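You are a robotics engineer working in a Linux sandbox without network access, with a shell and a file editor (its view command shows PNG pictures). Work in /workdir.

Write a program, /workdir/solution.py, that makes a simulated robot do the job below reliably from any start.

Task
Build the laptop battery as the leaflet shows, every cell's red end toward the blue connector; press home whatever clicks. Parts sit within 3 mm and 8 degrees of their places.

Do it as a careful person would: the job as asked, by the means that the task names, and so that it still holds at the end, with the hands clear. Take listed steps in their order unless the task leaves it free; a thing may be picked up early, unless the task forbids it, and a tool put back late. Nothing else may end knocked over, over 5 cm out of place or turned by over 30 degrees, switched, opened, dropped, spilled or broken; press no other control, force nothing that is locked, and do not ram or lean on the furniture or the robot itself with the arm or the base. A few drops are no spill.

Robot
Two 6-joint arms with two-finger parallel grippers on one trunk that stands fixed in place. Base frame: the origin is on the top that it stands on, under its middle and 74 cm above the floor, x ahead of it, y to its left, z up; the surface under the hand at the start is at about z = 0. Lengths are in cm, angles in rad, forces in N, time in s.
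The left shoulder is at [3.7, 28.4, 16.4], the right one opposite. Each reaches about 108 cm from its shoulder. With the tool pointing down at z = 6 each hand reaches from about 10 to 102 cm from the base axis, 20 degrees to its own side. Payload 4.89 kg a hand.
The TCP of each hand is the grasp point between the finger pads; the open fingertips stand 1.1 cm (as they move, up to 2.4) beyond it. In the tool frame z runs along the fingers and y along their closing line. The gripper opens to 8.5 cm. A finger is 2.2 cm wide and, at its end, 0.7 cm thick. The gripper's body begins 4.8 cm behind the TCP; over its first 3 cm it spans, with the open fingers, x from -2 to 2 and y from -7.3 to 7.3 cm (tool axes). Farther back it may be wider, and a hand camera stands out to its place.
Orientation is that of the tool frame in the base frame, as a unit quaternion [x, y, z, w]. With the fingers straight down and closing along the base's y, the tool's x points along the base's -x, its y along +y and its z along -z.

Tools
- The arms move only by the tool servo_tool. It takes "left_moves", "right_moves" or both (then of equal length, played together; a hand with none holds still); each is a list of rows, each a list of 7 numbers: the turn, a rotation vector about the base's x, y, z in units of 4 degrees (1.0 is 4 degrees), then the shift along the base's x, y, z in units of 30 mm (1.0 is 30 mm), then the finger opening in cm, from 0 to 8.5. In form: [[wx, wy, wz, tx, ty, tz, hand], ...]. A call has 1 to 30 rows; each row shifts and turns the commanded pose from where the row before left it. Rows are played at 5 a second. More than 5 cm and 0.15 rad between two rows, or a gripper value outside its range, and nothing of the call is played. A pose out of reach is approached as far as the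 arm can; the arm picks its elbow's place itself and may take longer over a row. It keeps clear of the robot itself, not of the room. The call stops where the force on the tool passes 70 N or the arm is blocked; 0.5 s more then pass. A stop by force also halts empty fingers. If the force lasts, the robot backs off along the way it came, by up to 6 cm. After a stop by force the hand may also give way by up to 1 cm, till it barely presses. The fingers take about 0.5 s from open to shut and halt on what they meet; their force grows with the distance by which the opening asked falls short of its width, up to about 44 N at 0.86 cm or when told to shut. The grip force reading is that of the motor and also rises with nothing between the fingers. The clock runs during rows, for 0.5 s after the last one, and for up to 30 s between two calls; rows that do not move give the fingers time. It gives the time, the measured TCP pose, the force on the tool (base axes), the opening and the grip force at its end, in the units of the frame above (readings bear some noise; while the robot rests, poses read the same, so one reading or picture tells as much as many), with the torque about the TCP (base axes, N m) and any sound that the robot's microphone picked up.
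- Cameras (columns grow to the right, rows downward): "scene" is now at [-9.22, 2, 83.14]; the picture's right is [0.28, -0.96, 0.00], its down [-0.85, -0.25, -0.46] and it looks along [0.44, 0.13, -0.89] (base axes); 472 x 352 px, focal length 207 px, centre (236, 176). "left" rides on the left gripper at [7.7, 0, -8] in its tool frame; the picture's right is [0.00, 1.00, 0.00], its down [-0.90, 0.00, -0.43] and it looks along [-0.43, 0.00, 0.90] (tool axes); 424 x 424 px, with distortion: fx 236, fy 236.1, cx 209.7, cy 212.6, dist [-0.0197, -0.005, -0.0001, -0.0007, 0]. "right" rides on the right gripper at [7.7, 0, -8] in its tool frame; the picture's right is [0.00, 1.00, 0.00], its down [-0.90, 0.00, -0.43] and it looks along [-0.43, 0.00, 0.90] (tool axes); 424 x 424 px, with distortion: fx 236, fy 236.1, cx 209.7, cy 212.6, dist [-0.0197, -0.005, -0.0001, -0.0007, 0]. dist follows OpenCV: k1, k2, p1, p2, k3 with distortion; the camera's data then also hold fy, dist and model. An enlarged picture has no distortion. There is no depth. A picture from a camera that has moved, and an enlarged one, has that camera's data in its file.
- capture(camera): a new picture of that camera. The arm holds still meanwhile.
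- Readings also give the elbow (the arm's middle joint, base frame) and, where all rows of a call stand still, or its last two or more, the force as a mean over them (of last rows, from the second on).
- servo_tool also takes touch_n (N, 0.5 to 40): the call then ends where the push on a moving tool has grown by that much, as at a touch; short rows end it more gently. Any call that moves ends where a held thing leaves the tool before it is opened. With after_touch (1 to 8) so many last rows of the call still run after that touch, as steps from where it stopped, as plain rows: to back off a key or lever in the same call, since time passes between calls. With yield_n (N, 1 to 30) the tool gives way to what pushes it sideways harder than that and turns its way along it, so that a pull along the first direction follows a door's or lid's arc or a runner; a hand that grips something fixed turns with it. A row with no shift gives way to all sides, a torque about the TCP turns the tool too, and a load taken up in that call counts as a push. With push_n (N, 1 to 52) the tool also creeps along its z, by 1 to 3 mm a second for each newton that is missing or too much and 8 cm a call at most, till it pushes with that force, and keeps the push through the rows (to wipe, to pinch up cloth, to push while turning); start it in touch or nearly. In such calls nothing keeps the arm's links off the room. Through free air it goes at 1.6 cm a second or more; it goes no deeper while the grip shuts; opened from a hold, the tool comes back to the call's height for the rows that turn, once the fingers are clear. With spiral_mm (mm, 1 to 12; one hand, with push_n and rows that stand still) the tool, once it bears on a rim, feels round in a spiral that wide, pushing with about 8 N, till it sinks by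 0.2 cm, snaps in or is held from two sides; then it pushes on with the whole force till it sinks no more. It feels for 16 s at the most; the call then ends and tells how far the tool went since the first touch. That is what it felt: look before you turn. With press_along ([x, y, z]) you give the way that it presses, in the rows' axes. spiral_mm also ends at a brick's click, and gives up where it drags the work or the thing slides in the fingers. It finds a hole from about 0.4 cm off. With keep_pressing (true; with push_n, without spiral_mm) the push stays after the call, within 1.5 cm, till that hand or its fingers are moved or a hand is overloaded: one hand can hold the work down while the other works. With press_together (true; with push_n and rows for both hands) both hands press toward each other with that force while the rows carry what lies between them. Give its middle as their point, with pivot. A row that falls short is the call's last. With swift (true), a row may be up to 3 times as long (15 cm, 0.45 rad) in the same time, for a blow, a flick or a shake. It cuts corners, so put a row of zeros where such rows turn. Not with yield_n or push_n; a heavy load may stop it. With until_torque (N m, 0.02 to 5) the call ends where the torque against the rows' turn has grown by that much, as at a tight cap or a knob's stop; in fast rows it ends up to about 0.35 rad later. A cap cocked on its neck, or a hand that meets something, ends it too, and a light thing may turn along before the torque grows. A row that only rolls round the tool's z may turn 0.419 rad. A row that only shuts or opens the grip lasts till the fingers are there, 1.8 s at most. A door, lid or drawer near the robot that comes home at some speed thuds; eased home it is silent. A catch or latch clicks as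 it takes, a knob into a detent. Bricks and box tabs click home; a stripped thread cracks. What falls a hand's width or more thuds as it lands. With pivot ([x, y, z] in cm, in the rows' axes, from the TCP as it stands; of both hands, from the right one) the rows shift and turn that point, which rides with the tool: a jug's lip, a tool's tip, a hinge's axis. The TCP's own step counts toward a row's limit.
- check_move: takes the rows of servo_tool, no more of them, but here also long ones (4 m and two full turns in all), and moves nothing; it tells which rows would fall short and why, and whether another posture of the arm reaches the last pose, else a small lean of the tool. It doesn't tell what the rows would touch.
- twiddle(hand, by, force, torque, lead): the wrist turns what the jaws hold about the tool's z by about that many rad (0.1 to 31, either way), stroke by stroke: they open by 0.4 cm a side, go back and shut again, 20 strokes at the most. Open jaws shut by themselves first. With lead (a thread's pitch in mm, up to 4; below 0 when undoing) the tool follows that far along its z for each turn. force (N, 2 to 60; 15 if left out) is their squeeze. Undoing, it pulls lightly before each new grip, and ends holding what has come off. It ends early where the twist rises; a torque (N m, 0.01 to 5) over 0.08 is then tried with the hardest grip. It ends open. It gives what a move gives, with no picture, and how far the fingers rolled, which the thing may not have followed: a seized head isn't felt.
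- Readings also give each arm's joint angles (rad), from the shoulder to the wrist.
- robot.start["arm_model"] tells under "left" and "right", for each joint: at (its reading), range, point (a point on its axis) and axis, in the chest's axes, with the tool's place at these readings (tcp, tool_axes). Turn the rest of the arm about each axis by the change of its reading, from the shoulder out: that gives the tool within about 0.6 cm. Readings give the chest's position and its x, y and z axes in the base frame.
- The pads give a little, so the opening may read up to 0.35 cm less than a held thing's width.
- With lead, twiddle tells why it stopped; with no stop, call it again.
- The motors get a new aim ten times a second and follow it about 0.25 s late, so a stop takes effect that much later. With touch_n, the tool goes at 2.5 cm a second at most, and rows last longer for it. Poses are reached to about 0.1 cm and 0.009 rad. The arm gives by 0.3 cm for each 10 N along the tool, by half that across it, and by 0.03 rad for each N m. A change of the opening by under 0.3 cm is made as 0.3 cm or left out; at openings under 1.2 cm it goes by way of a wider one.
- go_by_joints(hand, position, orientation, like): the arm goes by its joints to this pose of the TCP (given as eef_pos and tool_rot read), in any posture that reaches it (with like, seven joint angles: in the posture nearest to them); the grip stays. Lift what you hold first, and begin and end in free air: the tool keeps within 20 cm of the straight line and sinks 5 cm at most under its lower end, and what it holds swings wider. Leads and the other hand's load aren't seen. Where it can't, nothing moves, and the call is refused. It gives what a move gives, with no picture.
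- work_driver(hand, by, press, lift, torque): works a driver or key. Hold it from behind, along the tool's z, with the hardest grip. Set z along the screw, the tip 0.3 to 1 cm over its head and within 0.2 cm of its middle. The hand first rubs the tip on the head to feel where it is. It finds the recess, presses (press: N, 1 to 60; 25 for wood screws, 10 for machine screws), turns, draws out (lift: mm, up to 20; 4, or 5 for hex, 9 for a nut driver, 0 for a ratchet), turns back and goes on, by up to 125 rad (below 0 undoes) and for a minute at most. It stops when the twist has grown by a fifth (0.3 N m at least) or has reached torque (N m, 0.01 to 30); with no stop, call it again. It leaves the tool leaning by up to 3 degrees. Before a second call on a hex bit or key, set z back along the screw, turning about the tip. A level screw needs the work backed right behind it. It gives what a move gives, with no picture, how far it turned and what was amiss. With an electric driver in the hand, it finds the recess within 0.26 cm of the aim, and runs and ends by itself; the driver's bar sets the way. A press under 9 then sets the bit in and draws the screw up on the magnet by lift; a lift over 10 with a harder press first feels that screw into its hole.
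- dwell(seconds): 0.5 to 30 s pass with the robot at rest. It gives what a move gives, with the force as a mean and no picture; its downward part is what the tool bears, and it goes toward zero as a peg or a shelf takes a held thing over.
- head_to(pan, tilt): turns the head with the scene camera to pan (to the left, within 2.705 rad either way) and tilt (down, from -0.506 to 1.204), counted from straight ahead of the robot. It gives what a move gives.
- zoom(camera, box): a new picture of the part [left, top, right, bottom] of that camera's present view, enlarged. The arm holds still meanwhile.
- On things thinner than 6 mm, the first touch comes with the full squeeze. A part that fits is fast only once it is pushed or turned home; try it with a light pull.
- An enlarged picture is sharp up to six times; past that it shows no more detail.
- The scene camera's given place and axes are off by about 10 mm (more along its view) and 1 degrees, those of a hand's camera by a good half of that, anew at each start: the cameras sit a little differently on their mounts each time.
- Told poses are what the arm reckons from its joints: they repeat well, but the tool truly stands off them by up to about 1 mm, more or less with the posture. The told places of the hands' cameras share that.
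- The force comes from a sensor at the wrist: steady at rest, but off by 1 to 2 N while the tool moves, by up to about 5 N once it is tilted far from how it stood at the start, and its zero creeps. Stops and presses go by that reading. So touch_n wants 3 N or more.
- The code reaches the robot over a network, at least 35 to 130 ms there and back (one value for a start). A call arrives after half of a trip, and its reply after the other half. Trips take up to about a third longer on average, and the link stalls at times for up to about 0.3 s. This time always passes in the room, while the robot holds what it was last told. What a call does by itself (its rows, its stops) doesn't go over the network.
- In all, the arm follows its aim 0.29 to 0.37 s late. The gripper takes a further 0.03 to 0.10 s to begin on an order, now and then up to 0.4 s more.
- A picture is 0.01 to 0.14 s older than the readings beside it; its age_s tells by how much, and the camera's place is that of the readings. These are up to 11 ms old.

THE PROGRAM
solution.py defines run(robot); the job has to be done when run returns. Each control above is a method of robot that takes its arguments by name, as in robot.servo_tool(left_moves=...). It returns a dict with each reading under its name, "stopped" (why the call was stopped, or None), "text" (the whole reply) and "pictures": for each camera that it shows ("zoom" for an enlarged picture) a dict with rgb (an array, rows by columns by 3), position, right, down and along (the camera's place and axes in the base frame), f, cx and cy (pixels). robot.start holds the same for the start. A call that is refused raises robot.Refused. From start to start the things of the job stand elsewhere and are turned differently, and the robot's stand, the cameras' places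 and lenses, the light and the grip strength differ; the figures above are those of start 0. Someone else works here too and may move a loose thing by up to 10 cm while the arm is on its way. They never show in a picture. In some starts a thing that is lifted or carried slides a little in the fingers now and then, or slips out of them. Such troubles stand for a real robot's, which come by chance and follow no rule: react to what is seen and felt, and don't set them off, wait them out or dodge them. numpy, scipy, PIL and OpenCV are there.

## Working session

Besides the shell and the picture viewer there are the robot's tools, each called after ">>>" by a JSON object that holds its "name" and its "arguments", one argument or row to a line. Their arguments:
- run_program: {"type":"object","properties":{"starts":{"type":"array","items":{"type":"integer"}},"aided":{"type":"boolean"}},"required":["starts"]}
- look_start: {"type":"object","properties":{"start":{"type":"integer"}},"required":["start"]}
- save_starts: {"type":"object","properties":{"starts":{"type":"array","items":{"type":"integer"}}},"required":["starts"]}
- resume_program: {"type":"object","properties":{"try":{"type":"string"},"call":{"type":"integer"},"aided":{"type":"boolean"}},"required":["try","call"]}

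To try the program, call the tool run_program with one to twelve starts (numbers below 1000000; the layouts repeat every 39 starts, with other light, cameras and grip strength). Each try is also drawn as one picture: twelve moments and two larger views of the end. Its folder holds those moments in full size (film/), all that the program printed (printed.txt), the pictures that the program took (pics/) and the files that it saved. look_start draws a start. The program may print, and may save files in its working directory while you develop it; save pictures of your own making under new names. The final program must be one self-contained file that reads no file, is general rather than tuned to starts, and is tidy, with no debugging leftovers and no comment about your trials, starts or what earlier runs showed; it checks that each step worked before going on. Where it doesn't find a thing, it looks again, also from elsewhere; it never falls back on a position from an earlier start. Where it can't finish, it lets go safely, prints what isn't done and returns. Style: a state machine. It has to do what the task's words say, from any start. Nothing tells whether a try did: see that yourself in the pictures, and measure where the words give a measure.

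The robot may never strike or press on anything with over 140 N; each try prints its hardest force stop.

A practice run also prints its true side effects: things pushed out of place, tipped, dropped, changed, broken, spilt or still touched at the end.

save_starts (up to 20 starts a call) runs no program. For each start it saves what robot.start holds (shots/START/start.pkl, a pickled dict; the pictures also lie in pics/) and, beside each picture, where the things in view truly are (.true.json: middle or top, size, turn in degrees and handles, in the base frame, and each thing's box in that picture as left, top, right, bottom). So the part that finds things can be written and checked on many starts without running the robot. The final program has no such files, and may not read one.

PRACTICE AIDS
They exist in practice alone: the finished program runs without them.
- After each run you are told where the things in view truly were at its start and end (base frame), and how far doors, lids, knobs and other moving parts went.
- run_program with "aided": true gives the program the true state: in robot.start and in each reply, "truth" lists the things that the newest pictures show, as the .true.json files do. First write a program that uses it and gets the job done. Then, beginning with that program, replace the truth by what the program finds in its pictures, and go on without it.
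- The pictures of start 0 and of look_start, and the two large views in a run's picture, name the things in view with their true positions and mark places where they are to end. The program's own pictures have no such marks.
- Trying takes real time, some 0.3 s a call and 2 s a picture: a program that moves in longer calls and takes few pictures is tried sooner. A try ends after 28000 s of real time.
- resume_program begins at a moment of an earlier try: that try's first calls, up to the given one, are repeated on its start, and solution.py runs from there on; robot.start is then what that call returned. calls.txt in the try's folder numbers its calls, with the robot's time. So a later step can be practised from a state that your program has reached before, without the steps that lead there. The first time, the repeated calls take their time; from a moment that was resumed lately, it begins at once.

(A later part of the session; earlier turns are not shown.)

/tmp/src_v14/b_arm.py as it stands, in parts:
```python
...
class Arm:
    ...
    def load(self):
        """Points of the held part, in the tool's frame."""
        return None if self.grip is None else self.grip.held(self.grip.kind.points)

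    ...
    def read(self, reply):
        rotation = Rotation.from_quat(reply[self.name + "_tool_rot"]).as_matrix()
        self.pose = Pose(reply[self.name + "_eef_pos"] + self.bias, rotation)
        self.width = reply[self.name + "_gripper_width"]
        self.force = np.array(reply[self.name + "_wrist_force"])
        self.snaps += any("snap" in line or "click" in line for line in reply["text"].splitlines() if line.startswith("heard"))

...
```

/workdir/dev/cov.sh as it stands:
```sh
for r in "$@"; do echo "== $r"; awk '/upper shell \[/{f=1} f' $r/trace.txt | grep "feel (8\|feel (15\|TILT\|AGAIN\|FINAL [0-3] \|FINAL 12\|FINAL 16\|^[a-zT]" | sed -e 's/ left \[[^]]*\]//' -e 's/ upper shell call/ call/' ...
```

```bash
cd /workdir && for s in 40 66 43 60; do echo "== $s"; grep "TILT\|AGAIN\|FINAL [0-3] \|FINAL 12\|^[a-zT]\|inspect_\|straighten\|prop_up\|upper shell \[" runs/074_start$s/trace.txt | cut -c1-190 | tail -32; done
```

```text
== 40
   TILT 1 0 -> 8 off 0.22 y -90.0 examine cell call 301 tool [ 9.97  6.22 11.55] F [0.7 0.5 0.1] 
   TILT 1 8 -> 0 off 0.06 y -90.0 insert cell call 325 tool [-0.76  0.83  3.54] F [0.5 0.  0.6] 
   TILT 0 0 -> 14 off -0.08 y -90.0 insert cell call 400 tool [-7.72 -1.38  4.23] F [ 0.3 -0.7  0. ] 
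[inspect_plate] t=660 call=519 
The thermal fuse is not where it was expected.
[inspect_plate] t=901 call=703 
[inspect_plate] t=909 call=712 
[inspect_circuit] t=964 call=759 
The cell clamp is not where it was expected.
   TILT 0 14 -> 0 off 0.10 y -91.0 insert cell clamp call 894 tool [ 7.94 -0.24  4.48] F [0.  0.4 1.3] 
   TILT 3 0 -> 5 off 0.22 y -90.0 insert cell clamp call 894 tool [ 7.94 -0.24  4.48] F [0.  0.4 1.3] 
[inspect_plate] t=1145 call=910 
[inspect_plate] t=1151 call=919 
[inspect_plate] t=1153 call=922 
[inspect_plate] t=1154 call=925 
[inspect_circuit] t=1156 call=928 
[examine] t=1158 call=931 upper shell [0.02 0.  ]
   TILT B 0 -> 5 off 0.06 y -90.0 insert upper shell call 957 tool [0.01 0.25 4.39] F [-1.   0.3 -0.6] 
   TILT B 5 -> 9 off 0.06 y -90.0 insert upper shell call 958 tool [ 0.01 -0.1   4.11] F [-0.8  0.4 -0.2] 
   TILT 0 0 -> 11 off -0.05 y -91.0 insert upper shell call 960 tool [-0.01 -0.03  3.63] F [-0.2  0.6  0.6] 
   TILT 3 5 -> 2 off 0.07 y -91.0 insert upper shell call 960 tool [-0.01 -0.03  3.63] F [-0.2  0.6  0.6] 
   TILT B 9 -> 0 off -0.04 y -90.0 insert upper shell call 960 tool [-0.01 -0.03  3.63] F [-0.2  0.6  0.6] 
   AGAIN
   AGAIN
   TILT 0 11 -> 13 off -0.05 y -91.0 insert upper shell call 980 tool [-0.01 -0.05  3.62] F [-0.7 -0.1  0.2] 
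   TILT 3 2 -> 0 off 0.07 y -91.0 press upper shell call 996 tool [ 0.06 -0.05  7.57] F [-0.7  0.2 -0.9] 
The battery is built.
   FINAL 0 contact plate [-0.05  0.08  0.  ] 0.0 13
   FINAL 1 contact plate [0.09 0.08 0.  ] -1.0 0
   FINAL 2 contact plate [ 0.03 -0.02  0.  ] 0.0 0
   FINAL 3 contact plate [ 0.07 -0.02  0.  ] 0.0 0
   FINAL 12 protection board [ 0.06 -0.04 -0.05] 0.0 0
== 66
[inspect_circuit] t=1068 call=803 
[inspect_plate] t=1233 call=936 
[inspect_plate] t=1239 call=945 
[inspect_plate] t=1241 call=948 
[inspect_plate] t=1243 call=951 
[inspect_circuit] t=1245 call=954 
[examine] t=1248 call=957 upper shell [0.02 0.  ]
   TILT 3 0 -> 3 off 0.09 y -91.0 insert upper shell call 984 tool [ 0.1  -0.01  4.32] F [1.2 0.5 5.2] 
   TILT 3 3 -> 5 off 0.09 y -90.0 insert upper shell call 985 tool [ 0.12 -0.05  4.24] F [0.2 0.6 6.3] 
   TILT 3 5 -> 0 off 0.09 y -90.0 insert upper shell call 988 tool [ 0.1  -0.02  5.53] F [ 0.8  0.5 -0.5] 
   TILT B 0 -> 3 off -0.02 y -90.0 insert upper shell call 993 tool [-0.01  0.19  4.45] F [ 2.1 -0.2  0.8] 
   TILT 0 0 -> 10 off -0.13 y -89.0 insert upper shell call 996 tool [ 0.   -0.09  3.66] F [ 0.6 -0.6  1.4] 
   TILT B 3 -> 0 off -0.02 y -90.0 insert upper shell call 996 tool [ 0.   -0.09  3.66] F [ 0.6 -0.6  1.4] 
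   AGAIN
   TILT 0 10 -> 16 off -0.13 y -91.0 insert upper shell call 1005 tool [-0.04 -0.04  4.42] F [0.4 0.2 8.3] 
   TILT 0 16 -> 14 off -0.13 y -90.0 insert upper shell call 1007 tool [-0.06  0.07  4.33] F [0.1 0.4 3.1] 
   TILT 1 0 -> 2 off 0.01 y -89.0 insert upper shell call 1007 tool [-0.06  0.07  4.33] F [0.1 0.4 3.1] 
   TILT 1 2 -> 5 off 0.01 y -89.0 insert upper shell call 1008 tool [-0.03 -0.07  4.38] F [0.1 0.2 3.9] 
   TILT 1 5 -> 0 off 0.01 y -89.0 insert upper shell call 1009 tool [ 0.04 -0.12  5.47] F [ 1.5  0.2 -0.1] 
   TILT B 0 -> 4 off -0.02 y -90.0 insert upper shell call 1016 tool [0.07 0.22 4.5 ] F [1.5 0.7 1. ] 
   TILT B 4 -> 2 off -0.02 y -90.0 insert upper shell call 1017 tool [ 0.04 -0.07  4.2 ] F [0.5 0.3 0.1] 
   TILT B 2 -> 0 off -0.02 y -90.0 insert upper shell call 1019 tool [ 0.02 -0.05  3.62] F [1.  0.  0.7] 
   TILT B 0 -> 2 off -0.02 y -90.0 insert upper shell call 1020 tool [ 0.01 -0.08  3.66] F [-0.4  0.   1.2] 
   AGAIN
   TILT B 2 -> 0 off -0.02 y -90.0 insert upper shell call 1021 tool [ 0.04 -0.07  5.14] F [0.8 0.  0.5] 
The battery is built.
   FINAL 0 contact plate [-0.12 -0.05  0.  ] 0.0 14
   FINAL 1 contact plate [ 0.01 -0.05  0.  ] 1.0 0
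   FINAL 2 contact plate [-0.04  0.05  0.  ] 2.0 0
   FINAL 3 contact plate [0.1  0.05 0.  ] 0.0 0
   FINAL 12 protection board [-0.01  0.03 -0.05] 0.0 0
   FINAL 16 upper shell [-0.02  0.   -0.05] 0.0 0
== 43
   TILT B 0 -> 10 off 0.06 y -90.0 insert cell clamp call 834 tool [-5.74 -0.24  4.68] F [0.3 0.8 1.4] 
   TILT 0 0 -> 4 off 0.09 y -90.0 insert cell clamp call 849 tool [-5.86 -0.2   5.16] F [0.4 0.4 0.9] 
   TILT 2 0 -> 3 off 0.07 y -90.0 insert cell clamp call 849 tool [-5.86 -0.2   5.16] F [0.4 0.4 0.9] 
   TILT B 10 -> 7 off -0.14 y -90.0 insert cell clamp call 849 tool [-5.86 -0.2   5.16] F [0.4 0.4 0.9] 
insert: the part slipped out of the fingers
   TILT 1 0 -> 3 off 0.13 y -90.0 recover cell clamp call 857 tool [-5.72 -0.36  5.17] F [0.3 0.4 0.3] 
   TILT 2 3 -> 1 off -0.08 y -90.0 pick cell clamp call 877 tool [-5.15 -0.22  4.4 ] F [2.3 1.  5.3] 
   TILT B 7 -> 10 off -0.07 y -90.0 pick cell clamp call 877 tool [-5.15 -0.22  4.4 ] F [2.3 1.  5.3] 
   TILT 1 3 -> 1 off -0.02 y -90.0 pick cell clamp call 878 tool [-5.13 -0.26  5.43] F [-0.1  0.4  0.1] 
   TILT 0 4 -> 2 off -0.04 y -90.0 pick cell clamp call 947 tool [ 10.95 -10.05   2.39] F [0.3 0.6 0.9] 
   TILT 0 2 -> 0 off -0.04 y -90.0 insert cell clamp call 958 tool [-5.84 -0.27  4.57] F [0.  0.8 1.7] 
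[inspect_plate] t=1344 call=1066 
[inspect_plate] t=1351 call=1075 
[inspect_plate] t=1352 call=1078 
[inspect_plate] t=1354 call=1081 
[inspect_circuit] t=1356 call=1084 
[prop_up] t=1358 call=1087 
   TILT B 10 -> 0 off 0.08 y -90.0 prop_up upper shell call 1093 tool [-1.85  2.39  4.43] F [-0.4  0.   3.7] 
[inspect_circuit] t=1373 call=1095 
[examine] t=1381 call=1104 upper shell [0.02 0.  ]
   TILT B 0 -> 4 off -0.01 y -90.0 insert upper shell call 1130 tool [-0.09  0.27  4.33] F [-0.2  0.4 -0.5] 
   TILT B 4 -> 9 off -0.11 y -90.0 insert upper shell call 1131 tool [-0.05 -0.01  4.12] F [0.  0.5 0.1] 
   AGAIN
   TILT B 9 -> 7 off -0.11 y -90.0 insert upper shell call 1142 tool [-0.06 -0.05  3.63] F [0.1 0.8 1.9] 
   AGAIN
The battery is built.
   FINAL 0 contact plate [-0.03  0.05  0.  ] 0.0 0
   FINAL 1 contact plate [-0.08  0.05  0.  ] 0.0 0
   FINAL 2 contact plate [-0.04  0.05  0.  ] 0.0 0
   FINAL 3 contact plate [-0.    0.05  0.  ] -1.0 0
   FINAL 12 protection board [ 0.08 -0.06  0.05] 0.0 7
   FINAL 16 upper shell [-0.02  0.   -0.05] 0.0 0
== 60
   TILT 1 7 -> 0 off -0.02 y -92.0 insert cell call 590 tool [-0.82 -1.37  4.34] F [0.7 0.2 0. ] 
insert: the part slipped out of the fingers
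The cell is not where it was expected.
pick: the part slipped out of the fingers
[inspect_plate] t=997 call=728 
   TILT 2 3 -> 1 off 0.11 y -90.0 insert connector call 903 tool [11.27  0.62  5.68] F [-0.3  0.  -0.8] 
[inspect_plate] t=1273 call=920 
[inspect_plate] t=1281 call=929 
   TILT B 0 -> 2 off 0.04 y -90.0 insert protection board call 957 tool [-0.79  2.41  4.06] F [-0.4  0.9  0.1] 
   TILT B 2 -> 0 off -0.16 y -90.0 insert protection board call 959 tool [-0.79  2.4   4.06] F [0.2 0.6 0. ] 
[inspect_circuit] t=1343 call=978 
The cell clamp is not where it was expected.
The cell clamp is not where it was expected.
[inspect_plate] t=1519 call=1119 
[inspect_plate] t=1526 call=1128 
[inspect_plate] t=1528 call=1131 
[inspect_plate] t=1530 call=1134 
[inspect_circuit] t=1532 call=1137 
[examine] t=1534 call=1140 upper shell [0.02 0.  ]
   TILT B 0 -> 2 off -0.05 y -90.0 insert upper shell call 1162 tool [-0.02  0.26  4.27] F [ 0.   0.8 -1. ] 
   TILT B 2 -> 0 off -0.05 y -90.0 insert upper shell call 1165 tool [-0.03  0.02  3.52] F [-0.5  0.2  0.2] 
   AGAIN
   TILT B 0 -> 4 off -0.05 y -90.0 insert upper shell call 1175 tool [0.03 0.31 4.35] F [-0.2  0.7 -1.1] 
   TILT B 4 -> 8 off -0.15 y -90.0 insert upper shell call 1176 tool [ 0.01 -0.02  4.07] F [-0.7  0.9 -1.2] 
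   AGAIN
The battery is built.
   FINAL 0 contact plate [-0.03  0.05  0.  ] 0.0 0
   FINAL 1 contact plate [-0.08  0.05  0.  ] -1.0 0
   FINAL 2 contact plate [0.05 0.05 0.  ] 0.0 0
   FINAL 3 contact plate [0.1  0.05 0.  ] 0.0 0
   FINAL 12 protection board [-0.01  0.04  0.05] 0.0 8
   FINAL 16 upper shell [-0.02  0.   -0.05] 0.0 0
```

```bash
cd /workdir && bash dev/cov.sh runs/074_start108 | head -70; grep -n "TILT" runs/074_start108/trace.txt | cut -c1-170 | tail -20
```

```text
== runs/074_start108
   feel (8, 0.06) free F [-0.4 -1.2  0.8] w 5.59  in shell [0.05 0.3  1.66] turn [-0.1   0.38 -0.18]
   feel (8, 0.06) free F [-0.1 -1.1  1.2] w 5.59  in shell [0.06 0.28 0.96] turn [-0.18  0.3  -0.18]
   TILT B 0 -> 6 off -0.04 y -90.0 insert call 1016 tool [0.02 0.19 4.56] F [-0.1 -1.5  1.1] 
   feel (8, 0.06) free F [-0.1 -1.5  1.1] w 5.59  in shell [ 0.01 -0.02  1.04] turn [-0.1   0.38 -0.18]
   feel (8, 0.06) free F [-0.7 -1.5  0.5] w 5.59  in shell [ 0.04 -0.15  0.68] turn [ 0.    0.32 -0.11]
   TILT B 6 -> 0 off 0.06 y -90.0 insert call 1018 tool [ 0.03 -0.02  4.03] F [ 0.1 -2.   1.5] 
   feel (8, 0.06) free F [ 0.1 -2.   1.5] w 5.59  in shell [ 0.02 -0.03  0.5 ] turn [ 0.    0.32 -0.11]
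   feel (8, 0.06) touch F [-0.8 -1.2  2.6] w 5.59  in shell [ 0.02 -0.03  0.2 ] turn [-0.32  0.32 -0.11]
   AGAIN
   feel (15,) free F [ 0.1 -1.3  0.3] w 5.59  in shell [ 0.01 -0.03  1.74] turn [ 0.32 -0.   -0.  ]
   feel (8, 0.06) free F [-0.2 -1.1  1.1] w 5.59  in shell [0.01 0.3  1.73] turn [0.17 0.14 0.12]
   feel (8, 0.06) free F [-0.4 -1.4  1.3] w 5.59  in shell [0.03 0.27 1.01] turn [0.17 0.14 0.12]
   feel (8, 0.06) free F [ 0.2 -0.7  0.7] w 5.59  in shell [ 0.05 -0.02  0.98] turn [0.17 0.14 0.12]
   feel (8, 0.06) free F [-0.9 -1.3  1.3] w 5.59  in shell [-0.01 -0.1   0.67] turn [0.24 0.41 0.22]
   feel (8, 0.06) free F [-0.2 -1.3  2.2] w 5.59  in shell [-0.02 -0.06  0.53] turn [0.24 0.41 0.22]
   feel (8, 0.06) touch F [-0.2 -1.3  2.6] w 5.59  in shell [-0.02 -0.07  0.46] turn [0.   0.49 0.22]
   feel (8, 0.06) free F [-0.8 -0.9  1.1] w 5.59  in shell [0.04 0.35 1.67] turn [-0.02 -0.19 -0.27]
   feel (8, 0.06) free F [ 0.1 -2.1  3.1] w 5.59  in shell [0.02 0.34 1.02] turn [ 0.06 -0.11 -0.27]
   TILT 1 0 -> 8 off 0.14 y -91.0 insert call 1033 tool [0.04 0.3  4.53] F [ 0.9 -1.2  4.3] 
   TILT 2 0 -> 8 off 0.08 y -91.0 insert call 1033 tool [0.04 0.3  4.53] F [ 0.9 -1.2  4.3] 
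   TILT 3 1 -> 9 off 0.12 y -90.0 insert call 1033 tool [0.04 0.3  4.53] F [ 0.9 -1.2  4.3] 
   feel (8, 0.06) free F [ 0.9 -1.2  4.3] w 5.59  in shell [0.03 0.1  1.01] turn [ 0.06 -0.11 -0.27]
   feel (8, 0.06) touch F [-0.1 -1.9  2.1] w 5.59  in shell [-0.04 -0.06  1.14] turn [ 0.24  3.49 -0.35]
   TILT 1 8 -> 5 off 0.04 y -90.0 insert call 1035 tool [-0.03  0.05  4.68] F [ 0.  -1.4  1.6] 
   TILT 3 9 -> 0 off 0.12 y -90.0 insert call 1035 tool [-0.03  0.05  4.68] F [ 0.  -1.4  1.6] 
   TILT 1 5 -> 0 off 0.14 y -90.0 insert call 1036 tool [-0.05  0.02  5.57] F [-0.3 -1.7  0.4] 
   TILT 2 8 -> 0 off 0.08 y -90.0 insert call 1036 tool [-0.05  0.02  5.57] F [-0.3 -1.7  0.4] 
   feel (8, 0.06) free F [-0.2 -1.2  0.7] w 5.59  in shell [0.05 0.44 1.71] turn [-0.08  0.05  0.06]
   feel (8, 0.06) free F [-0.4 -0.8  1.8] w 5.59  in shell [0.04 0.44 1.02] turn [0.   0.13 0.05]
   feel (8, 0.06) free F [-0.3 -0.8  1.7] w 5.59  in shell [-0.04  0.14  1.02] turn [0.   0.13 0.05]
   feel (8, 0.06) touch F [-0.4 -1.1  4.4] w 5.59  in shell [-0.    0.13  1.16] turn [0.   3.89 0.05]
   feel (8, 0.06) free F [-0.4 -1.2  0.8] w 5.59  in shell [-0.03  0.37  1.66] turn [ 0.32 -0.03  0.03]
   feel (8, 0.06) free F [-0.2 -1.6  1.8] w 5.59  in shell [-0.01  0.36  1.04] turn [ 0.16 -0.03  0.04]
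   TILT 1 0 -> 2 off 0.14 y -90.0 insert call 1048 tool [0.05 0.31 4.5 ] F [ 0.6 -0.9  4.1] 
   TILT 2 0 -> 9 off 0.08 y -90.0 insert call 1048 tool [0.05 0.31 4.5 ] F [ 0.6 -0.9  4.1] 
   TILT 3 0 -> 10 off 0.12 y -89.0 insert call 1048 tool [0.05 0.31 4.5 ] F [ 0.6 -0.9  4.1] 
   feel (8, 0.06) free F [ 0.6 -0.9  4.1] w 5.59  in shell [0.03 0.1  0.98] turn [0.16 0.13 0.04]
   TILT 1 2 -> 6 off 0.04 y -90.0 insert call 1049 tool [-0.05  0.09  4.63] F [-0.2 -0.8  1.6] 
   TILT 3 10 -> 0 off 0.12 y -89.0 insert call 1049 tool [-0.05  0.09  4.63] F [-0.2 -0.8  1.6] 
   feel (8, 0.06) touch F [-0.2 -0.8  1.6] w 5.59  in shell [-0.06 -0.04  1.1 ] turn [0.08 4.46 0.13]
   TILT 2 9 -> 7 off 0.08 y -91.0 insert call 1050 tool [-0.06  0.1   4.65] F [-0.1 -0.8  1. ] 
   TILT 1 6 -> 0 off 0.14 y -90.0 insert call 1051 tool [0.04 0.03 5.56] F [-0.5 -1.2  0.9] 
   TILT 2 7 -> 0 off 0.08 y -91.0 insert call 1051 tool [0.04 0.03 5.56] F [-0.5 -1.2  0.9] 
   feel (8, 0.06) free F [ 0.  -1.3  0.8] w 5.59  in shell [0.08 0.32 1.71] turn [ 0.16 -0.19  0.04]
   feel (8, 0.06) free F [-0.8 -1.   2.3] w 5.59  in shell [0.08 0.3  1.04] turn [ 0.16 -0.19  0.04]
   TILT 1 0 -> 2 off 0.14 y -90.0 insert call 1055 tool [0.11 0.23 4.55] F [ 0.1 -1.   3.8] 
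   TILT 2 0 -> 4 off 0.08 y -91.0 insert call 1055 tool [0.11 0.23 4.55] F [ 0.1 -1.   3.8] 
   TILT 3 0 -> 6 off 0.12 y -89.0 insert call 1055 tool [0.11 0.23 4.55] F [ 0.1 -1.   3.8] 
   feel (8, 0.06) free F [ 0.1 -1.   3.8] w 5.59  in shell [0.09 0.03 1.03] turn [ 0.16 -0.19  0.04]
   TILT 1 2 -> 4 off 0.04 y -90.0 insert call 1056 tool [0.05 0.08 4.71] F [ 0.  -1.6  3.1] 
   TILT 2 4 -> 6 off 0.08 y -91.0 insert call 1056 tool [0.05 0.08 4.71] F [ 0.  -1.6  3.1] 
   TILT 3 6 -> 8 off 0.02 y -90.0 insert call 1056 tool [0.05 0.08 4.71] F [ 0.  -1.6  3.1] 
   feel (8, 0.06) touch F [ 0.  -1.6  3.1] w 5.59  in shell [ 0.04 -0.03  1.18] turn [ 0.08  3.65 -0.03]
   TILT 1 4 -> 1 off 0.04 y -90.0 insert call 1058 tool [-0.07 -0.04  5.48] F [-0.5 -1.2  0. ] 
   TILT 2 6 -> 0 off 0.08 y -91.0 insert call 1058 tool [-0.07 -0.04  5.48] F [-0.5 -1.2  0. ] 
   TILT 3 8 -> 0 off 0.12 y -90.0 insert call 1058 tool [-0.07 -0.04  5.48] F [-0.5 -1.2  0. ] 
   feel (8, 0.06) free F [-0.1 -0.9  1.2] w 5.59  in shell [-0.07  0.34  1.6 ] turn [-0.25 -0.43 -0.09]
   feel (8, 0.06) free F [-0.4 -0.8  4.2] w 5.59  in shell [-0.11  0.34  1.02] turn [ 0.16 -0.19 -0.04]
   TILT 2 0 -> 3 off 0.08 y -91.0 insert call 1061 tool [-0.08  0.27  4.55] F [ 0.5 -0.9  4. ] 
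   TILT 3 0 -> 4 off 0.12 y -90.0 insert call 1061 tool [-0.08  0.27  4.55] F [ 0.5 -0.9  4. ] 
   feel (8, 0.06) free F [ 0.5 -0.9  4. ] w 5.59  in shell [-0.1   0.07  1.03] turn [ 0.16 -0.19 -0.04]
   TILT 3 4 -> 6 off 0.02 y -90.0 insert call 1062 tool [-0.14  0.13  4.71] F [-0.2 -1.6  5.2] 
   feel (8, 0.06) touch F [-0.2 -1.6  5.2] w 5.59  in shell [-0.16  0.04  1.18] turn [ 0.16  3.08 -0.11]
   TILT 2 3 -> 1 off 0.08 y -91.0 insert call 1063 tool [-0.11  0.19  4.72] F [-0.8 -1.4  6.3] 
   TILT 3 6 -> 4 off 0.12 y -90.0 insert call 1063 tool [-0.11  0.19  4.72] F [-0.8 -1.4  6.3] 
   TILT 3 4 -> 0 off 0.12 y -90.0 insert call 1064 tool [0.03 0.15 5.28] F [-0.1 -1.1  0.4] 
   feel (8, 0.06) free F [-0.6 -1.1  0.3] w 5.59  in shell [-0.08  0.39  1.68] turn [ 0.18 -0.19  0.37]
   feel (8, 0.06) free F [ 0.3 -0.8  2.1] w 5.59  in shell [-0.09  0.38  1.03] turn [ 0.1  -0.11  0.37]
   feel (8, 0.06) free F [ 0.  -1.2  0.9] w 5.59  in shell [-0.02  0.09  1.03] turn [ 0.02 -0.19  0.38]
806:   TILT B 0 -> 4 off -0.04 y -90.0 insert upper shell call 1376 tool [0.01 0.28 4.57] F [ 2.5 -1.8  5.2] 
809:   TILT B 4 -> 0 off 0.06 y -90.0 insert upper shell call 1378 tool [0.02 0.14 4.58] F [-1.1 -2.8  4.9] 
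810:   TILT B 0 -> 2 off 0.06 y -90.0 insert upper shell call 1379 tool [-0.03  0.24  5.43] F [ 0.7 -1.3 -0.3] 
812:   TILT 3 0 -> 2 off 0.22 y -89.0 insert upper shell call 1383 tool [0.05 0.62 4.6 ] F [ 0.7 -1.1  5.8] 
814:   TILT 3 2 -> 8 off 0.22 y -89.0 insert upper shell call 1384 tool [0.07 0.35 4.62] F [2.1 0.5 5.8] 
816:   TILT B 2 -> 0 off 0.06 y -90.0 insert upper shell call 1385 tool [-0.07  0.01  4.49] F [ 2.5 -2.  11.1] 
820:   TILT 3 8 -> 0 off 0.22 y -90.0 insert upper shell call 1389 tool [0.12 0.04 5.5 ] F [ 0.5 -0.9  0.1] 
823:   TILT B 0 -> 2 off -0.04 y -90.0 insert upper shell call 1393 tool [0.   0.32 4.69] F [ 0.4 -0.7  4.5] 
825:   TILT B 2 -> 0 off 0.06 y -90.0 insert upper shell call 1394 tool [0.07 0.07 4.54] F [ 1.5 -1.8  1.5] 
829:   TILT 3 0 -> 7 off 0.22 y -90.0 insert upper shell call 1400 tool [-0.02  0.29  4.56] F [ 0.5 -0.8  3.8] 
830:   TILT B 0 -> 4 off -0.04 y -90.0 insert upper shell call 1400 tool [-0.02  0.29  4.56] F [ 0.5 -0.8  3.8] 
832:   TILT B 4 -> 6 off -0.04 y -90.0 insert upper shell call 1401 tool [-0.09 -0.08  4.39] F [ 0.1 -1.6  5.1] 
835:   TILT B 6 -> 1 off 0.06 y -90.0 insert upper shell call 1403 tool [-0.11 -0.04  4.4 ] F [ 0.4 -1.1  2.1] 
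837:   TILT 3 7 -> 10 off 0.12 y -90.0 insert upper shell call 1405 tool [0.01 0.07 5.54] F [ 0.8 -1.  -0.7] 
841:   TILT 2 9 -> 0 off 0.08 y -89.0 insert upper shell call 1413 tool [-0.16 -0.02  4.66] F [ 0.9 -1.   0.7] 
842:   TILT B 1 -> 8 off -0.04 y -90.0 insert upper shell call 1413 tool [-0.16 -0.02  4.66] F [ 0.9 -1.   0.7] 
844:   TILT 1 10 -> 0 off 0.14 y -90.0 insert upper shell call 1415 tool [0.05 0.06 5.6 ] F [ 0.  -0.6  0.2] 
850:   TILT 3 10 -> 7 off 0.22 y -90.0 insert upper shell call 1424 tool [ 0.06 -0.1   4.24] F [ 0.3 -0.8  0.5] 
852:   TILT 3 7 -> 0 off 0.12 y -90.0 insert upper shell call 1426 tool [0.13 0.1  5.58] F [ 0.3 -0.4  0.4] 
865:   TILT 3 0 -> 9 off 0.12 y -90.0 insert upper shell call 1452 tool [0.23 0.05 5.5 ] F [ 0.3 -1.2  0.1] 
```

```bash
cd /workdir && sed -n 1,60p src/d_shell.py; grep -n "class Slab" -A110 src/e_parts.py | sed -n 1,190p; cat dev/off.py | head -40; cat dev/across.py
```

```text
# ---------------------------------------------------------------- the lower shell
# Its frame: the origin is under its middle, on the board; x runs toward the connector, y toward the
# protection board's channel, z up.

SHELL_SIZE = vec(24.18, 5.6, 1.0)
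FLOOR = WALL = 0.2
MIDDLE_RIB = -0.25
ROWS = (0.85, -1.35)
SLOTS = (-11.175, -4.315, 2.545, 9.405)
BAYS = (-7.745, -0.885, 5.975)
PEGS = (-5.775, 1.085, 7.945)
CROSSES = np.array([(bay + 2.64, row, FLOOR) for bay in BAYS for row in ROWS])
ROUND_ENDS = np.array([(end * u, row, 0.5) for end in (-1, 1) for u in (9.5, 10.5, 11.5, 13.3, 14.1, 15) for row in ROWS])
BOARD_SIZE, BOARD_MIDDLE = vec(68, 27, 1.0), vec(0, 0.5, -0.5)


def find_crosses(view, z, guess=None):
    """The shell's rough pose from the red plus signs on its floor and its dark ends, and the pixel of each whole sign."""
    marks = np.array([middle for middle, area, _ in view.blobs(view.tint("red") > 0.3, z) if 0.06 < area < 0.7])
    lightness = np.minimum(view.value / np.percentile(view.value, 85), 1) - 0.5
    best, spots, most = None, None, 3.5
    for a, b, cross in product(marks, marks, CROSSES[:4]):
        scale = np.linalg.norm(b - a) / (BAYS[1] - BAYS[0])
        if abs(scale - 1) > 0.2:
            continue
        rotation = turn(UP, bearing(b - a))
        pattern = a + scale * (CROSSES - cross) @ rotation.T
        pose = Pose(pattern.mean(axis=0) - rotation @ CROSSES.mean(axis=0), rotation)
        hits = np.sum(np.linalg.norm(pattern[:, None] - marks, axis=2).min(axis=1) < 0.4)
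        ends = view.project(a + scale * (ROUND_ENDS - cross) @ rotation.T)
        beyond = np.sign(np.abs(ROUND_ENDS[:, 0]) - SHELL_SIZE[0] / 2)
        merit = hits + np.mean(view.sample(lightness, ends) * view.inside(ends) * beyond)
        likely = hits > 4 if guess is None else pose.cm_from(guess) < 3.3 and pose.degrees_from(guess) < 15
        if likely and merit > most:
            best, spots, most = pose, pattern, merit
    if best is None:
        return None, {}
    redness = np.maximum(view.rgb[..., 0] - view.rgb[..., 1] - 0.04, 0)
    rows, columns = np.indices(redness.shape)
    found = {}
    for index, cross in enumerate(spots):
        mark = marks[np.argmin(np.linalg.norm(marks - cross, axis=1))]
        pixel, radius = view.project(mark), 0.6 * view.scale(mark)
        if np.linalg.norm(mark - cross) < 0.4 and view.inside(pixel, radius):
            weights = redness * (np.hypot(columns - pixel[0], rows - pixel[1]) < radius)
            weights = np.minimum(weights, 0.6 * weights.max())
            pixel = vec((weights * columns).sum(), (weights * rows).sum()) / weights.sum()
            arms = view.at_height(pixel, mark[2]) + 0.26 * np.array([best.R[:, 0], -best.R[:, 0], best.R[:, 1], -best.R[:, 1]])
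            if view.sample(weights, view.project(arms)).min() > 0.6 * weights.max():
                found[index] = pixel
    return best, found


def solve_mount(arm, sightings, shell):
    """Finds how the camera really sits on the hand, and the shell's pose, from the crosses in several views."""
    def unpack(q):
        return (Pose(q[:3], Rotation.from_rotvec(q[3:6]).as_matrix()),
                Pose(shell.p + q[6:9], turn(UP, q[9]) @ shell.R))
196:class Slab(Kind):
197-    """A thin part that goes in on edge; its bottom tapers."""
198-
199-    TAPER = vec(0.11, 0.11, 0.18)
200-    passing_shifts = (0,)   # where along it one hand may hold it out to the other
201-
202-    def ends(self, pose):
203-        """Frames in the middles of both ends of its upper face, with x outward, y toward its top and z out of the face."""
204-        thin, long = np.eye(3)[np.argsort(self.size)[[0, 2]]]
205-        face = thin * np.sign(thin @ pose.R[2])
206-        return [pose @ Pose((end + face) * self.size / 2, np.column_stack([end, UP, face])) for end in (long, -long)]
207-
208-    def uprightness(self, end, view):
209-        """How much better one of its ends fits a view as it is than upside down."""
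210-        half, (cut, _, rise) = self.size[2] / 2, self.TAPER
211-        outline = np.array([(-0.5, half), (0, half), (0, rise - half), (-cut, -half), (-0.5, -half)])
212-        return outline_merit(view, end, outline) - outline_merit(view, end, outline * (1, -1))
213-
214-    def righting_grips(self, pose):
215-        """If it lies flat: grips across its top and bottom edges, from which the other hand can take it."""
216-        down = -pose.R[2]
217-        if max(abs(down[2]), abs(down[np.argmax(self.size)])) > 0.35:
218-            return []
219-        return self.holds(pose, "pass", 3, square_to(UP, down), down, self.boundary(down) + 0.1, (0,), self.passing_shifts)
220-
221-
222-class Plate(Slab):
223-    name, size, tint = "contact plate", vec(0.12, 4.6, 1.8), "bright"
224-    leans, slacks, entry, caught, press_points, leeway = (0, 12, -12), (1.0, 0.6), 1.2, 0.55, (), 60
225-    slide, play, passing_shifts, DOMES = 0.17, (0.55, 0.3), (0, 0.4, -0.4), 1.1
226-
227-    def solid(self, pose):
228-        return Solid(pose, (0.25, 4.6, 1.8))
229-
230-    def extent(self, direction):
231-        return max(super().extent(direction), 0.125)
232-
233-    def domes(self, side):
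234-        return [np.vstack([ring((side * x, y, 0), r, Y, UP, 16) for x, r in ((0.06, 0.44), (0.125, 0.22))])
235-                for y in (-self.DOMES, self.DOMES)]
236-
237-    def outlines(self, view, pose):
238-        facing = unit(pose.local(view.camera.p))
239-        pieces = []
240-        if pose.R[2, 2] > 0.7 and facing[2] > 0.3:
241-            pieces.append((corners(self.size * (1, 1, 0), (0, 0, 0.9)), "bright", 1))
242-        if abs(facing[0]) > 0.22:
243-            pieces += [(dome, "gold", 1) for dome in self.domes(np.sign(facing[0]))] + [(corners(self.size), "bright", 0)]
244-        return pieces
245-
246-    def dome_pairs(self, view, z, slack):
247-        domes = [middle for middle, area, _ in view.blobs(view.tint("gold") > 0.3, z) if 0.05 < area < 1.0]
248-        return [(a, b) for i, a in enumerate(domes) for b in domes[:i] if abs(np.linalg.norm(a - b) - 2 * self.DOMES) < slack]
249-
250-    def spot(self, view, bench):
251-        for a, b in self.dome_pairs(view, bench.top + 0.8, 0.33):
252-            yield Pose((a + b) / 2, axes(square_to(view.camera.p - a, unit(a - b)), UP))
253-        for _, _, outline in view.blobs(view.tint("pale") > 1.8, bench.top + 1.8):
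254-            middle, length, width, heading = rectangle(outline)
255-            if abs(length - self.size[1]) < 0.5 and width < 0.45 and bench.over_shell(middle):
256-                yield flat_pose(middle - 0.9 * UP, heading - 90)
257-
258-    def sides(self, pose):
259-        front = bearing(pose.R[:, 0] * np.sign(pose.R[2, 0] + 0.3) + 1e-3 * pose.R[:, 2])
260-        return front - 35, front + 35
261-
262-    def candidates(self, pose, views, bench):
263-        if bench.over_shell(pose.p):
264-            standing, support = fit(STANDING_PLATE, flat_pose(pose.p, bearing(pose.R[:, 1]) - 90), views, vec(0.6, 0.6, 0.6, 8, 0.1, 10), pose.R)
265-            yield standing, support - 0.25
266-        else:
267-            yield self.measure(pose, views, 0.4)
268-        domes = self.locate_domes(pose, views)
269-        if domes is None:
270-            return
271-        along = unit(domes[1] - domes[0])
272-        for tip in range(-75, 91, 15):
273-            start = Pose(domes.mean(axis=0), axes(np.cross(along, UP), square_to(UP, along)) @ turn(Y, tip))
274-            start = start.shifted(-0.09 * np.sign(start.local(views[-1].camera.p)[0]) * start.R[:, 0])
275-            if start.p[2] - self.extent(start.R[2]) > bench.ground(start.p) - 0.35:
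276-                yield fit(self, start, views, vec(0.1, 0.1, 0.1, 2, 8, 2), start.R, 0.2)
277-
278-    def locate_domes(self, pose, views):
279-        """Where the pair of domes nearest to pose is, by the views that agree best about it; or None."""
280-        sightings = [[(view, np.array(pair)) for pair in self.dome_pairs(view, pose.p[2], 0.6)] for view in views]
281-        found = []
282-        for these, those in combinations(sightings, 2):
283-            for (view_a, a), (view_b, b) in product(these, those):
284-                b = b if (a[1] - a[0]) @ (b[1] - b[0]) > 0 else b[::-1]
285-                domes, gaps = triangulate(view_a, view_a.project(a), view_b, view_b.project(b))
286-                off, misfit = np.linalg.norm(domes.mean(axis=0) - pose.p), abs(np.linalg.norm(domes[1] - domes[0]) - 2 * self.DOMES)
287-                if gaps.max() < 0.3 and misfit < 0.3 and off < 4:
288-                    found.append((off + 3 * (gaps.max() + misfit), domes))
289-        return min(found, key=lambda result: result[0], default=(0, None))[1]
290-
291-    def named(self, pose, views):
292-        pose = top_up(pose)
293-        return pose if pose.local(views[-1].camera.p)[0] > 0 else pose @ spin(UP, 180)
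294-
295-
296-class StandingPlate(Plate):
297-    """A plate as it shows in the shell, which its faces mirror: its top and, end-on, what of its end is over the rim."""
298-
299-    def outlines(self, view, pose):
300-        facing = unit(pose.local(view.camera.p))[1]
301-        top = corners(self.size * (1, 1, 0), (0, 0, 0.9))
302-        end = corners((self.size[0], 0, 1.0), (0, np.sign(facing) * self.size[1] / 2, 0.4))
303-        return [(piece, "bright", 1) for piece in ((top, end) if abs(facing) > 0.55 else (top,))]
304-
305-    def measure(self, pose, views, reach=0.2):
306-        starts = [pose @ Pose((shift, 0, 0), turn(Y, lean)) for shift in (0, 0.18, -0.18) for lean in (0, 9, -9)]
"""offline helpers: load logs as Views"""
import sys,pickle,glob
sys.path.insert(0,'/workdir/dev')
from sheet import sheet
for f in sorted(glob.glob('/workdir/src/*.py')): exec(compile(open(f).read(),f,'exec'))
np.set_printoptions(precision=2,suppress=True,linewidth=220)
class FakeArm:
    def __init__(s,name): s.name=name; s.mount=Pose((0,0,0)); s.white=None; s.offset=np.zeros(3)
class Lazy:
    def __init__(s,D,arms): s.D,s.arms,s.c=D,arms,{}
    def __len__(s): return len(s.D['log'])
    def __getitem__(s,i):
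        if isinstance(i,slice): return [s[j] for j in range(*i.indices(len(s)))]
        if i not in s.c:
            if len(s.c)>60: s.c.pop(next(iter(s.c)))
            l=s.D['log'][i]; a=s.arms[l['arm']]; a.pose=Pose(*l['tool']); a.width=l['width']; a.white=l['white']; a.offset=l.get('offset',np.zeros(3))
            v=View(l['pic'],a); v.tool=a.pose; v.tag=l['tag']; v.truth=l['truth']; v.target=l['target']; v.raw=l['pic']['rgb']; v.index=i; s.c[i]=v
        return s.c[i]
    def tagged(s,tag,arm=None): return [i for i,l in enumerate(s.D['log']) if l['tag']==tag and arm in(None,l['arm'])]
def load(run):
    D=pickle.load(open(f'/workdir/runs/{run}/log.pkl','rb')); arms={n:FakeArm(n) for n in('left','right')}
    for l in D['log']: arms[l['arm']].mount=Pose(*l['mount'])
    return D,arms,Lazy(D,arms)
def draw(v,kind=None,pose=None,img=None,col=(0,255,255)):
    if img is None: img=np.ascontiguousarray(v.raw[:,:,::-1])
    if kind is not None:
        for pts,t,s in kind.outlines(v,pose):
            h=cv2.convexHull((v.project(pose(pts))*16).astype(np.int32)); cv2.polylines(img,[h],True,col,1,cv2.LINE_AA,4)
    return img
def show(ims,cols=4,scale=0.8,names=None,gamma=1): sheet([i[::-1,::-1] for i in ims],cols,scale,names=names,gamma=gamma)
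import pickle,glob,sys,re,numpy as np
np.set_printoptions(precision=2,suppress=True,linewidth=200)
for r in sorted(sum((glob.glob('/workdir/runs/%s*/log.pkl'%a) for a in sys.argv[1:]),[])):
    D=pickle.load(open(r,'rb')); P=[];B=[]
    for f in D['fits']:
        if f['state']=='check' and f['kind'] in('contact plate','protection board'):
            d=f['start'][1].T@(f['pose'][0]-f['start'][0]); s=np.sign(f['start'][1][0,1])
            (P if 'plate' in f['kind'] else B).append(s*d[:2])
    L=open(r.replace('log.pkl','trace.txt')).read(); i=L.find('upper shell [')
    tries=[float(m.split()[2]) for m in re.findall(r'feel \(8.*in shell \[(.*?)\]',L[i:])]
    print(r.split('/')[-2],'u',np.array(P)[:,0],'v',np.array(P)[:,1],'B',np.array(B)[:,1] if B else '',re.findall(r'overhang v\d+ (\S+)',L),tries)
```

```bash
cd /workdir && cat > dev/ends.py <<'E'
import sys,pickle,glob,re,numpy as np
np.set_printoptions(precision=2,suppress=True,linewidth=220)
SL=np.array((-11.175, -4.315, 2.545, 9.405))
for r in sorted(sum((glob.glob('/workdir/runs/%s*/log.pkl'%a) for a in sys.argv[1:]),[])):
    D=pickle.load(open(r,'rb')); sh=None; hist={0:[],3:[]}
    for l in D['log']:
        T=l['truth'] or []
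        s=[t for t in T if t['name']=='lower battery shell']
        if not s: continue
        s=s[0]; c=np.array(s['centre']); 
        for t in T:
            if t['name']=='contact plate':
                d=np.array(t['centre'])-c; u,v=-d[1],d[0]
                k=int(np.argmin(abs(SL-u)))
                if k in hist and abs(v)<1 and abs(u-SL[k])<0.6 and abs(t['centre'][2]-2.1)<0.15:
                    e='%+.2f/%d'%(u-SL[k],t['tilt'])
                    if not hist[k] or hist[k][-1]!=e: hist[k].append(e)
    L=open(r.replace('log.pkl','trace.txt')).read()
    print(r.split('/')[-2],'P0',' '.join(hist[0][:1]+['..']+hist[0][-4:]),re.findall(r'FINAL 0 contact plate (.*)',L),'| P3',' '.join(hist[3][:1]+['..']+hist[3][-4:]),re.findall(r'FINAL 3 contact plate (.*)',L))
E
python3 dev/ends.py 065 070 072 074
```

```text
065_start289 P0 -0.02/0 .. -0.12/0 -0.02/0 -0.12/0 -0.03/0 ['[-0.03 -0.05  0.  ] 1.0 0'] | P3 -0.00/0 .. -0.00/0 -0.10/0 -0.00/0 ['[-0.   -0.05  0.  ] 1.0 0']
065_start290 P0 -0.02/0 .. -0.02/0 ['[-0.02  0.05  0.  ] 0.0 0'] | P3 +0.10/0 .. -0.00/0 +0.10/0 -0.00/0 +0.10/0 ['[-0.01 -0.05  0.  ] 1.0 0']
065_start291 P0 -0.12/0 .. -0.12/0 ['[-0.03  0.05  0.  ] 0.0 0'] | P3 -0.00/0 .. -0.00/0 ['[-0.    0.05  0.  ] 0.0 0']
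065_start292 P0 -0.02/0 .. -0.02/0 -0.03/0 ['[-0.03 -0.05  0.  ] 0.0 0'] | P3 -0.00/0 .. -0.00/0 +0.10/0 ['[0.1  0.05 0.  ] 0.0 0']
065_start293 P0 -0.02/0 .. -0.02/0 ['[-0.02  0.05  0.  ] 0.0 0'] | P3 -0.00/0 .. +0.10/12 +0.10/10 +0.10/9 +0.10/0 ['[0.1  0.05 0.  ] 0.0 0']
065_start294 P0 -0.02/0 .. -0.12/0 -0.03/0 -0.03/1 -0.03/0 ['[-0.03 -0.05  0.  ] 0.0 0'] | P3 -0.00/0 .. +0.10/0 -0.01/0 +0.10/0 -0.01/0 ['[-0.01 -0.05  0.  ] 0.0 0']
065_start295 P0 -0.03/0 .. -0.03/0 -0.12/0 ['[-0.03 -0.05  0.  ] -1.0 0'] | P3 -0.00/0 .. -0.00/0 ['[-0.01 -0.05  0.  ] 0.0 0']
065_start296 P0 +0.07/0 .. -0.12/14 -0.12/13 -0.12/14 +0.08/4 ['[0.08 0.05 0.  ] 0.0 3'] | P3 -0.00/0 .. -0.00/0 +0.10/0 -0.00/0 +0.10/0 ['[0.1  0.05 0.  ] 0.0 0']
065_start297 P0 -0.02/0 .. -0.02/0 +0.07/0 -0.02/0 -0.03/0 ['[-0.03 -0.05  0.  ] 1.0 0'] | P3 +0.10/0 .. +0.10/0 +0.10/2 +0.10/1 -0.01/1 ['[-0.01  0.05  0.  ] -1.0 0']
065_start298 P0 -0.12/0 .. -0.12/0 -0.03/0 -0.12/0 ['[-0.12 -0.05  0.  ] 0.0 0'] | P3 -0.00/0 .. -0.00/0 +0.10/6 -0.00/0 ['[-0.    0.05  0.  ] 0.0 0']
065_start299 P0 -0.12/0 .. -0.12/0 -0.03/0 ['[-0.03 -0.05  0.  ] 0.0 0'] | P3 -0.00/0 .. -0.00/0 +0.10/0 ['[0.1  0.05 0.  ] 0.0 0']
065_start300 P0 -0.02/0 .. -0.02/0 -0.03/0 -0.03/1 -0.03/0 ['[-0.03  0.05  0.  ] 0.0 0'] | P3 -0.00/0 .. +0.10/0 -0.00/0 +0.10/0 -0.00/0 ['[-0.   -0.05  0.  ] 1.0 0']
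070_start108 P0 -0.02/0 .. -0.02/0 ['[-0.02 -0.05  0.  ] 0.0 0'] | P3 -0.00/0 .. +0.10/4 +0.10/3 +0.10/1 +0.10/0 ['[ 0.1  -0.05  0.  ] 0.0 0']
070_start67 P0 -0.02/0 .. -0.02/0 -0.03/0 ['[-0.03  0.05  0.  ] 1.0 0'] | P3 -0.00/0 .. -0.00/0 -0.10/0 -0.01/0 ['[-0.01  0.05  0.  ] -1.0 0']
070_start68 P0 +0.07/0 .. -0.03/0 +0.07/0 -0.02/0 +0.08/0 ['[0.08 0.05 0.  ] 0.0 0'] | P3 -0.10/0 .. -0.00/7 -0.00/6 -0.10/0 -0.00/0 ['[-0.    0.05  0.  ] -1.0 0']
070_start69 P0 -0.02/0 .. -0.02/0 ['[-0.02  0.05  0.  ] 0.0 0'] | P3 +0.10/0 .. -0.10/0 -0.00/0 -0.10/0 -0.01/0 ['[-0.01 -0.05  0.  ] 0.0 0']
070_start70 P0 -0.02/0 .. -0.02/0 +0.08/0 -0.03/0 ['[-0.03  0.05  0.  ] 1.0 0'] | P3 -0.00/0 .. -0.00/0 -0.10/0 -0.01/0 ['[-0.01  0.05  0.  ] -1.0 0']
070_start71 P0 -0.12/0 .. -0.12/0 ['[-0.12  0.05  0.  ] 0.0 0'] | P3 -0.10/0 .. -0.10/0 +0.10/11 -0.00/0 -0.01/0 ['[-0.01  0.05  0.  ] -1.0 0']
070_start72 P0 -0.02/0 .. -0.02/0 ['[-0.1  -0.04  0.  ] 0.0 0'] | P3 -0.00/0 .. -0.00/0 ['[ 0.02 -0.04  0.  ] 1.0 1']
070_start73 P0 -0.12/0 .. -0.12/0 ['[-0.12 -0.05  0.  ] 0.0 0'] | P3 -0.00/0 .. -0.00/0 +0.10/0 -0.01/0 ['[-0.01  0.05  0.  ] 0.0 0']
070_start74 P0 -0.02/0 .. -0.12/8 -0.12/9 -0.12/10 -0.12/11 ['[-0.03 -0.05  0.  ] 2.0 0'] | P3 -0.00/0 .. -0.00/0 -0.00/2 -0.00/1 -0.00/0 ['[-0.01 -0.05  0.  ] -1.0 0']
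070_start75 P0 -0.02/0 .. -0.02/0 +0.08/5 -0.03/0 ['[-0.03  0.05  0.  ] 0.0 0'] | P3 -0.00/0 .. -0.00/0 +0.10/0 -0.00/0 ['[-0.   -0.05  0.  ] 0.0 0']
070_start76 P0 -0.02/0 .. -0.02/0 ['[-0.03  0.05  0.  ] 0.0 0'] | P3 -0.00/0 .. -0.00/0 ['[-0.01 -0.05  0.  ] 0.0 0']
070_start77 P0 -0.02/0 .. -0.02/0 -0.12/0 -0.03/0 ['[-0.12 -0.05  0.  ] 0.0 9'] | P3 -0.00/0 .. +0.10/6 +0.10/7 -0.00/0 +0.10/0 ['[-0.1   0.05  0.  ] 0.0 0']
072_start108 P0 -0.02/0 .. -0.02/0 ['[-0.03 -0.05  0.  ] 0.0 0'] | P3 -0.00/0 .. -0.00/0 ['[-0.   -0.05  0.  ] -1.0 0']
072_start294 P0 +0.07/0 .. +0.07/0 -0.03/0 +0.07/0 -0.03/0 ['[0.07 0.05 0.  ] 0.0 0'] | P3 -0.00/0 .. -0.00/0 +0.10/0 -0.00/0 ['[-0.    0.05  0.  ] 0.0 0']
072_start69 P0 -0.02/0 .. -0.02/0 +0.07/0 ['[ 0.07 -0.05  0.  ] -1.0 0'] | P3 -0.00/0 .. -0.00/0 ['[ 0.1  -0.05  0.  ] -1.0 5']
072_start77 P0 -0.02/0 .. -0.02/0 ['[-0.02  0.05  0.  ] 0.0 0'] | P3 -0.00/0 .. -0.00/0 ['[-0.    0.05  0.  ] 0.0 0']
074_start108 P0 -0.02/0 .. -0.02/0 ['[-0.   -0.12  0.  ] 1.0 7'] | P3 -0.10/0 .. -0.10/0 -0.00/3 -0.00/2 ['[-0.    0.05  0.3 ] 0.0 9']
074_start293 P0 -0.02/0 .. -0.02/0 ['[ 0.11 -0.07  0.  ] -1.0 0'] | P3 -0.00/0 .. -0.00/0 ['[0.13 0.03 0.  ] 0.0 0']
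074_start40 P0 +0.07/0 .. +0.07/0 -0.12/14 -0.22/14 -0.12/14 ['[-0.05  0.08  0.  ] 0.0 13'] | P3 -0.00/0 .. -0.00/0 -0.01/0 ['[ 0.07 -0.02  0.  ] 0.0 0']
074_start43 P0 -0.12/0 .. -0.12/0 -0.12/3 -0.12/2 +0.08/0 ['[-0.03  0.05  0.  ] 0.0 0'] | P3 -0.10/0 .. +0.10/14 -0.00/0 +0.10/0 -0.00/0 ['[-0.    0.05  0.  ] -1.0 0']
074_start47 P0 +0.07/0 .. -0.12/13 -0.12/14 +0.07/0 +0.08/0 ['[ 0.08 -0.05  0.  ] -1.0 0'] | P3 -0.00/0 .. +0.10/11 +0.10/12 +0.10/14 -0.11/0 ['[-0.11 -0.05  0.  ] 0.0 0']
074_start52 P0 -0.02/0 .. -0.02/0 -0.03/0 ['[-0.03 -0.05  0.  ] -1.0 0'] | P3 -0.00/0 .. -0.00/0 ['[-0.    0.05  0.  ] -1.0 0']
074_start55 P0 +0.07/0 .. +0.07/0 -0.02/0 +0.08/0 ['[-0.03  0.05  0.  ] 0.0 0'] | P3 -0.00/0 .. -0.00/0 ['[-0.    0.05  0.  ] 0.0 0']
074_start60 P0 -0.02/0 .. -0.02/0 -0.12/0 -0.03/0 ['[-0.03  0.05  0.  ] 0.0 0'] | P3 -0.00/0 .. -0.00/0 +0.10/0 -0.00/0 +0.10/0 ['[0.1  0.05 0.  ] 0.0 0']
074_start63 P0 -0.02/0 .. -0.02/0 -0.03/0 ['[-0.03 -0.05  0.  ] 0.0 0'] | P3 -0.00/0 .. -0.00/0 -0.10/0 -0.01/0 ['[-0.01 -0.05  0.  ] 0.0 0']
074_start66 P0 -0.02/0 .. -0.02/0 +0.08/0 ['[-0.12 -0.05  0.  ] 0.0 14'] | P3 -0.10/0 .. -0.00/1 -0.00/0 +0.10/0 -0.00/0 ['[0.1  0.05 0.  ] 0.0 0']
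074_start72 P0 -0.02/0 .. -0.02/0 -0.12/0 -0.03/0 ['[-0.   -0.17  0.  ] 0.0 0'] | P3 -0.00/0 .. -0.00/0 +0.10/0 ['[0.12 0.03 0.  ] 0.0 0']
074_start77 P0 +0.07/0 .. -0.03/0 -0.02/0 +0.08/0 -0.03/0 ['[-0.12  0.05  0.  ] 0.0 0'] | P3 +0.10/0 .. +0.10/0 -0.00/0 +0.10/0 -0.01/0 ['[-0.1   0.05  0.  ] 0.0 0']
```

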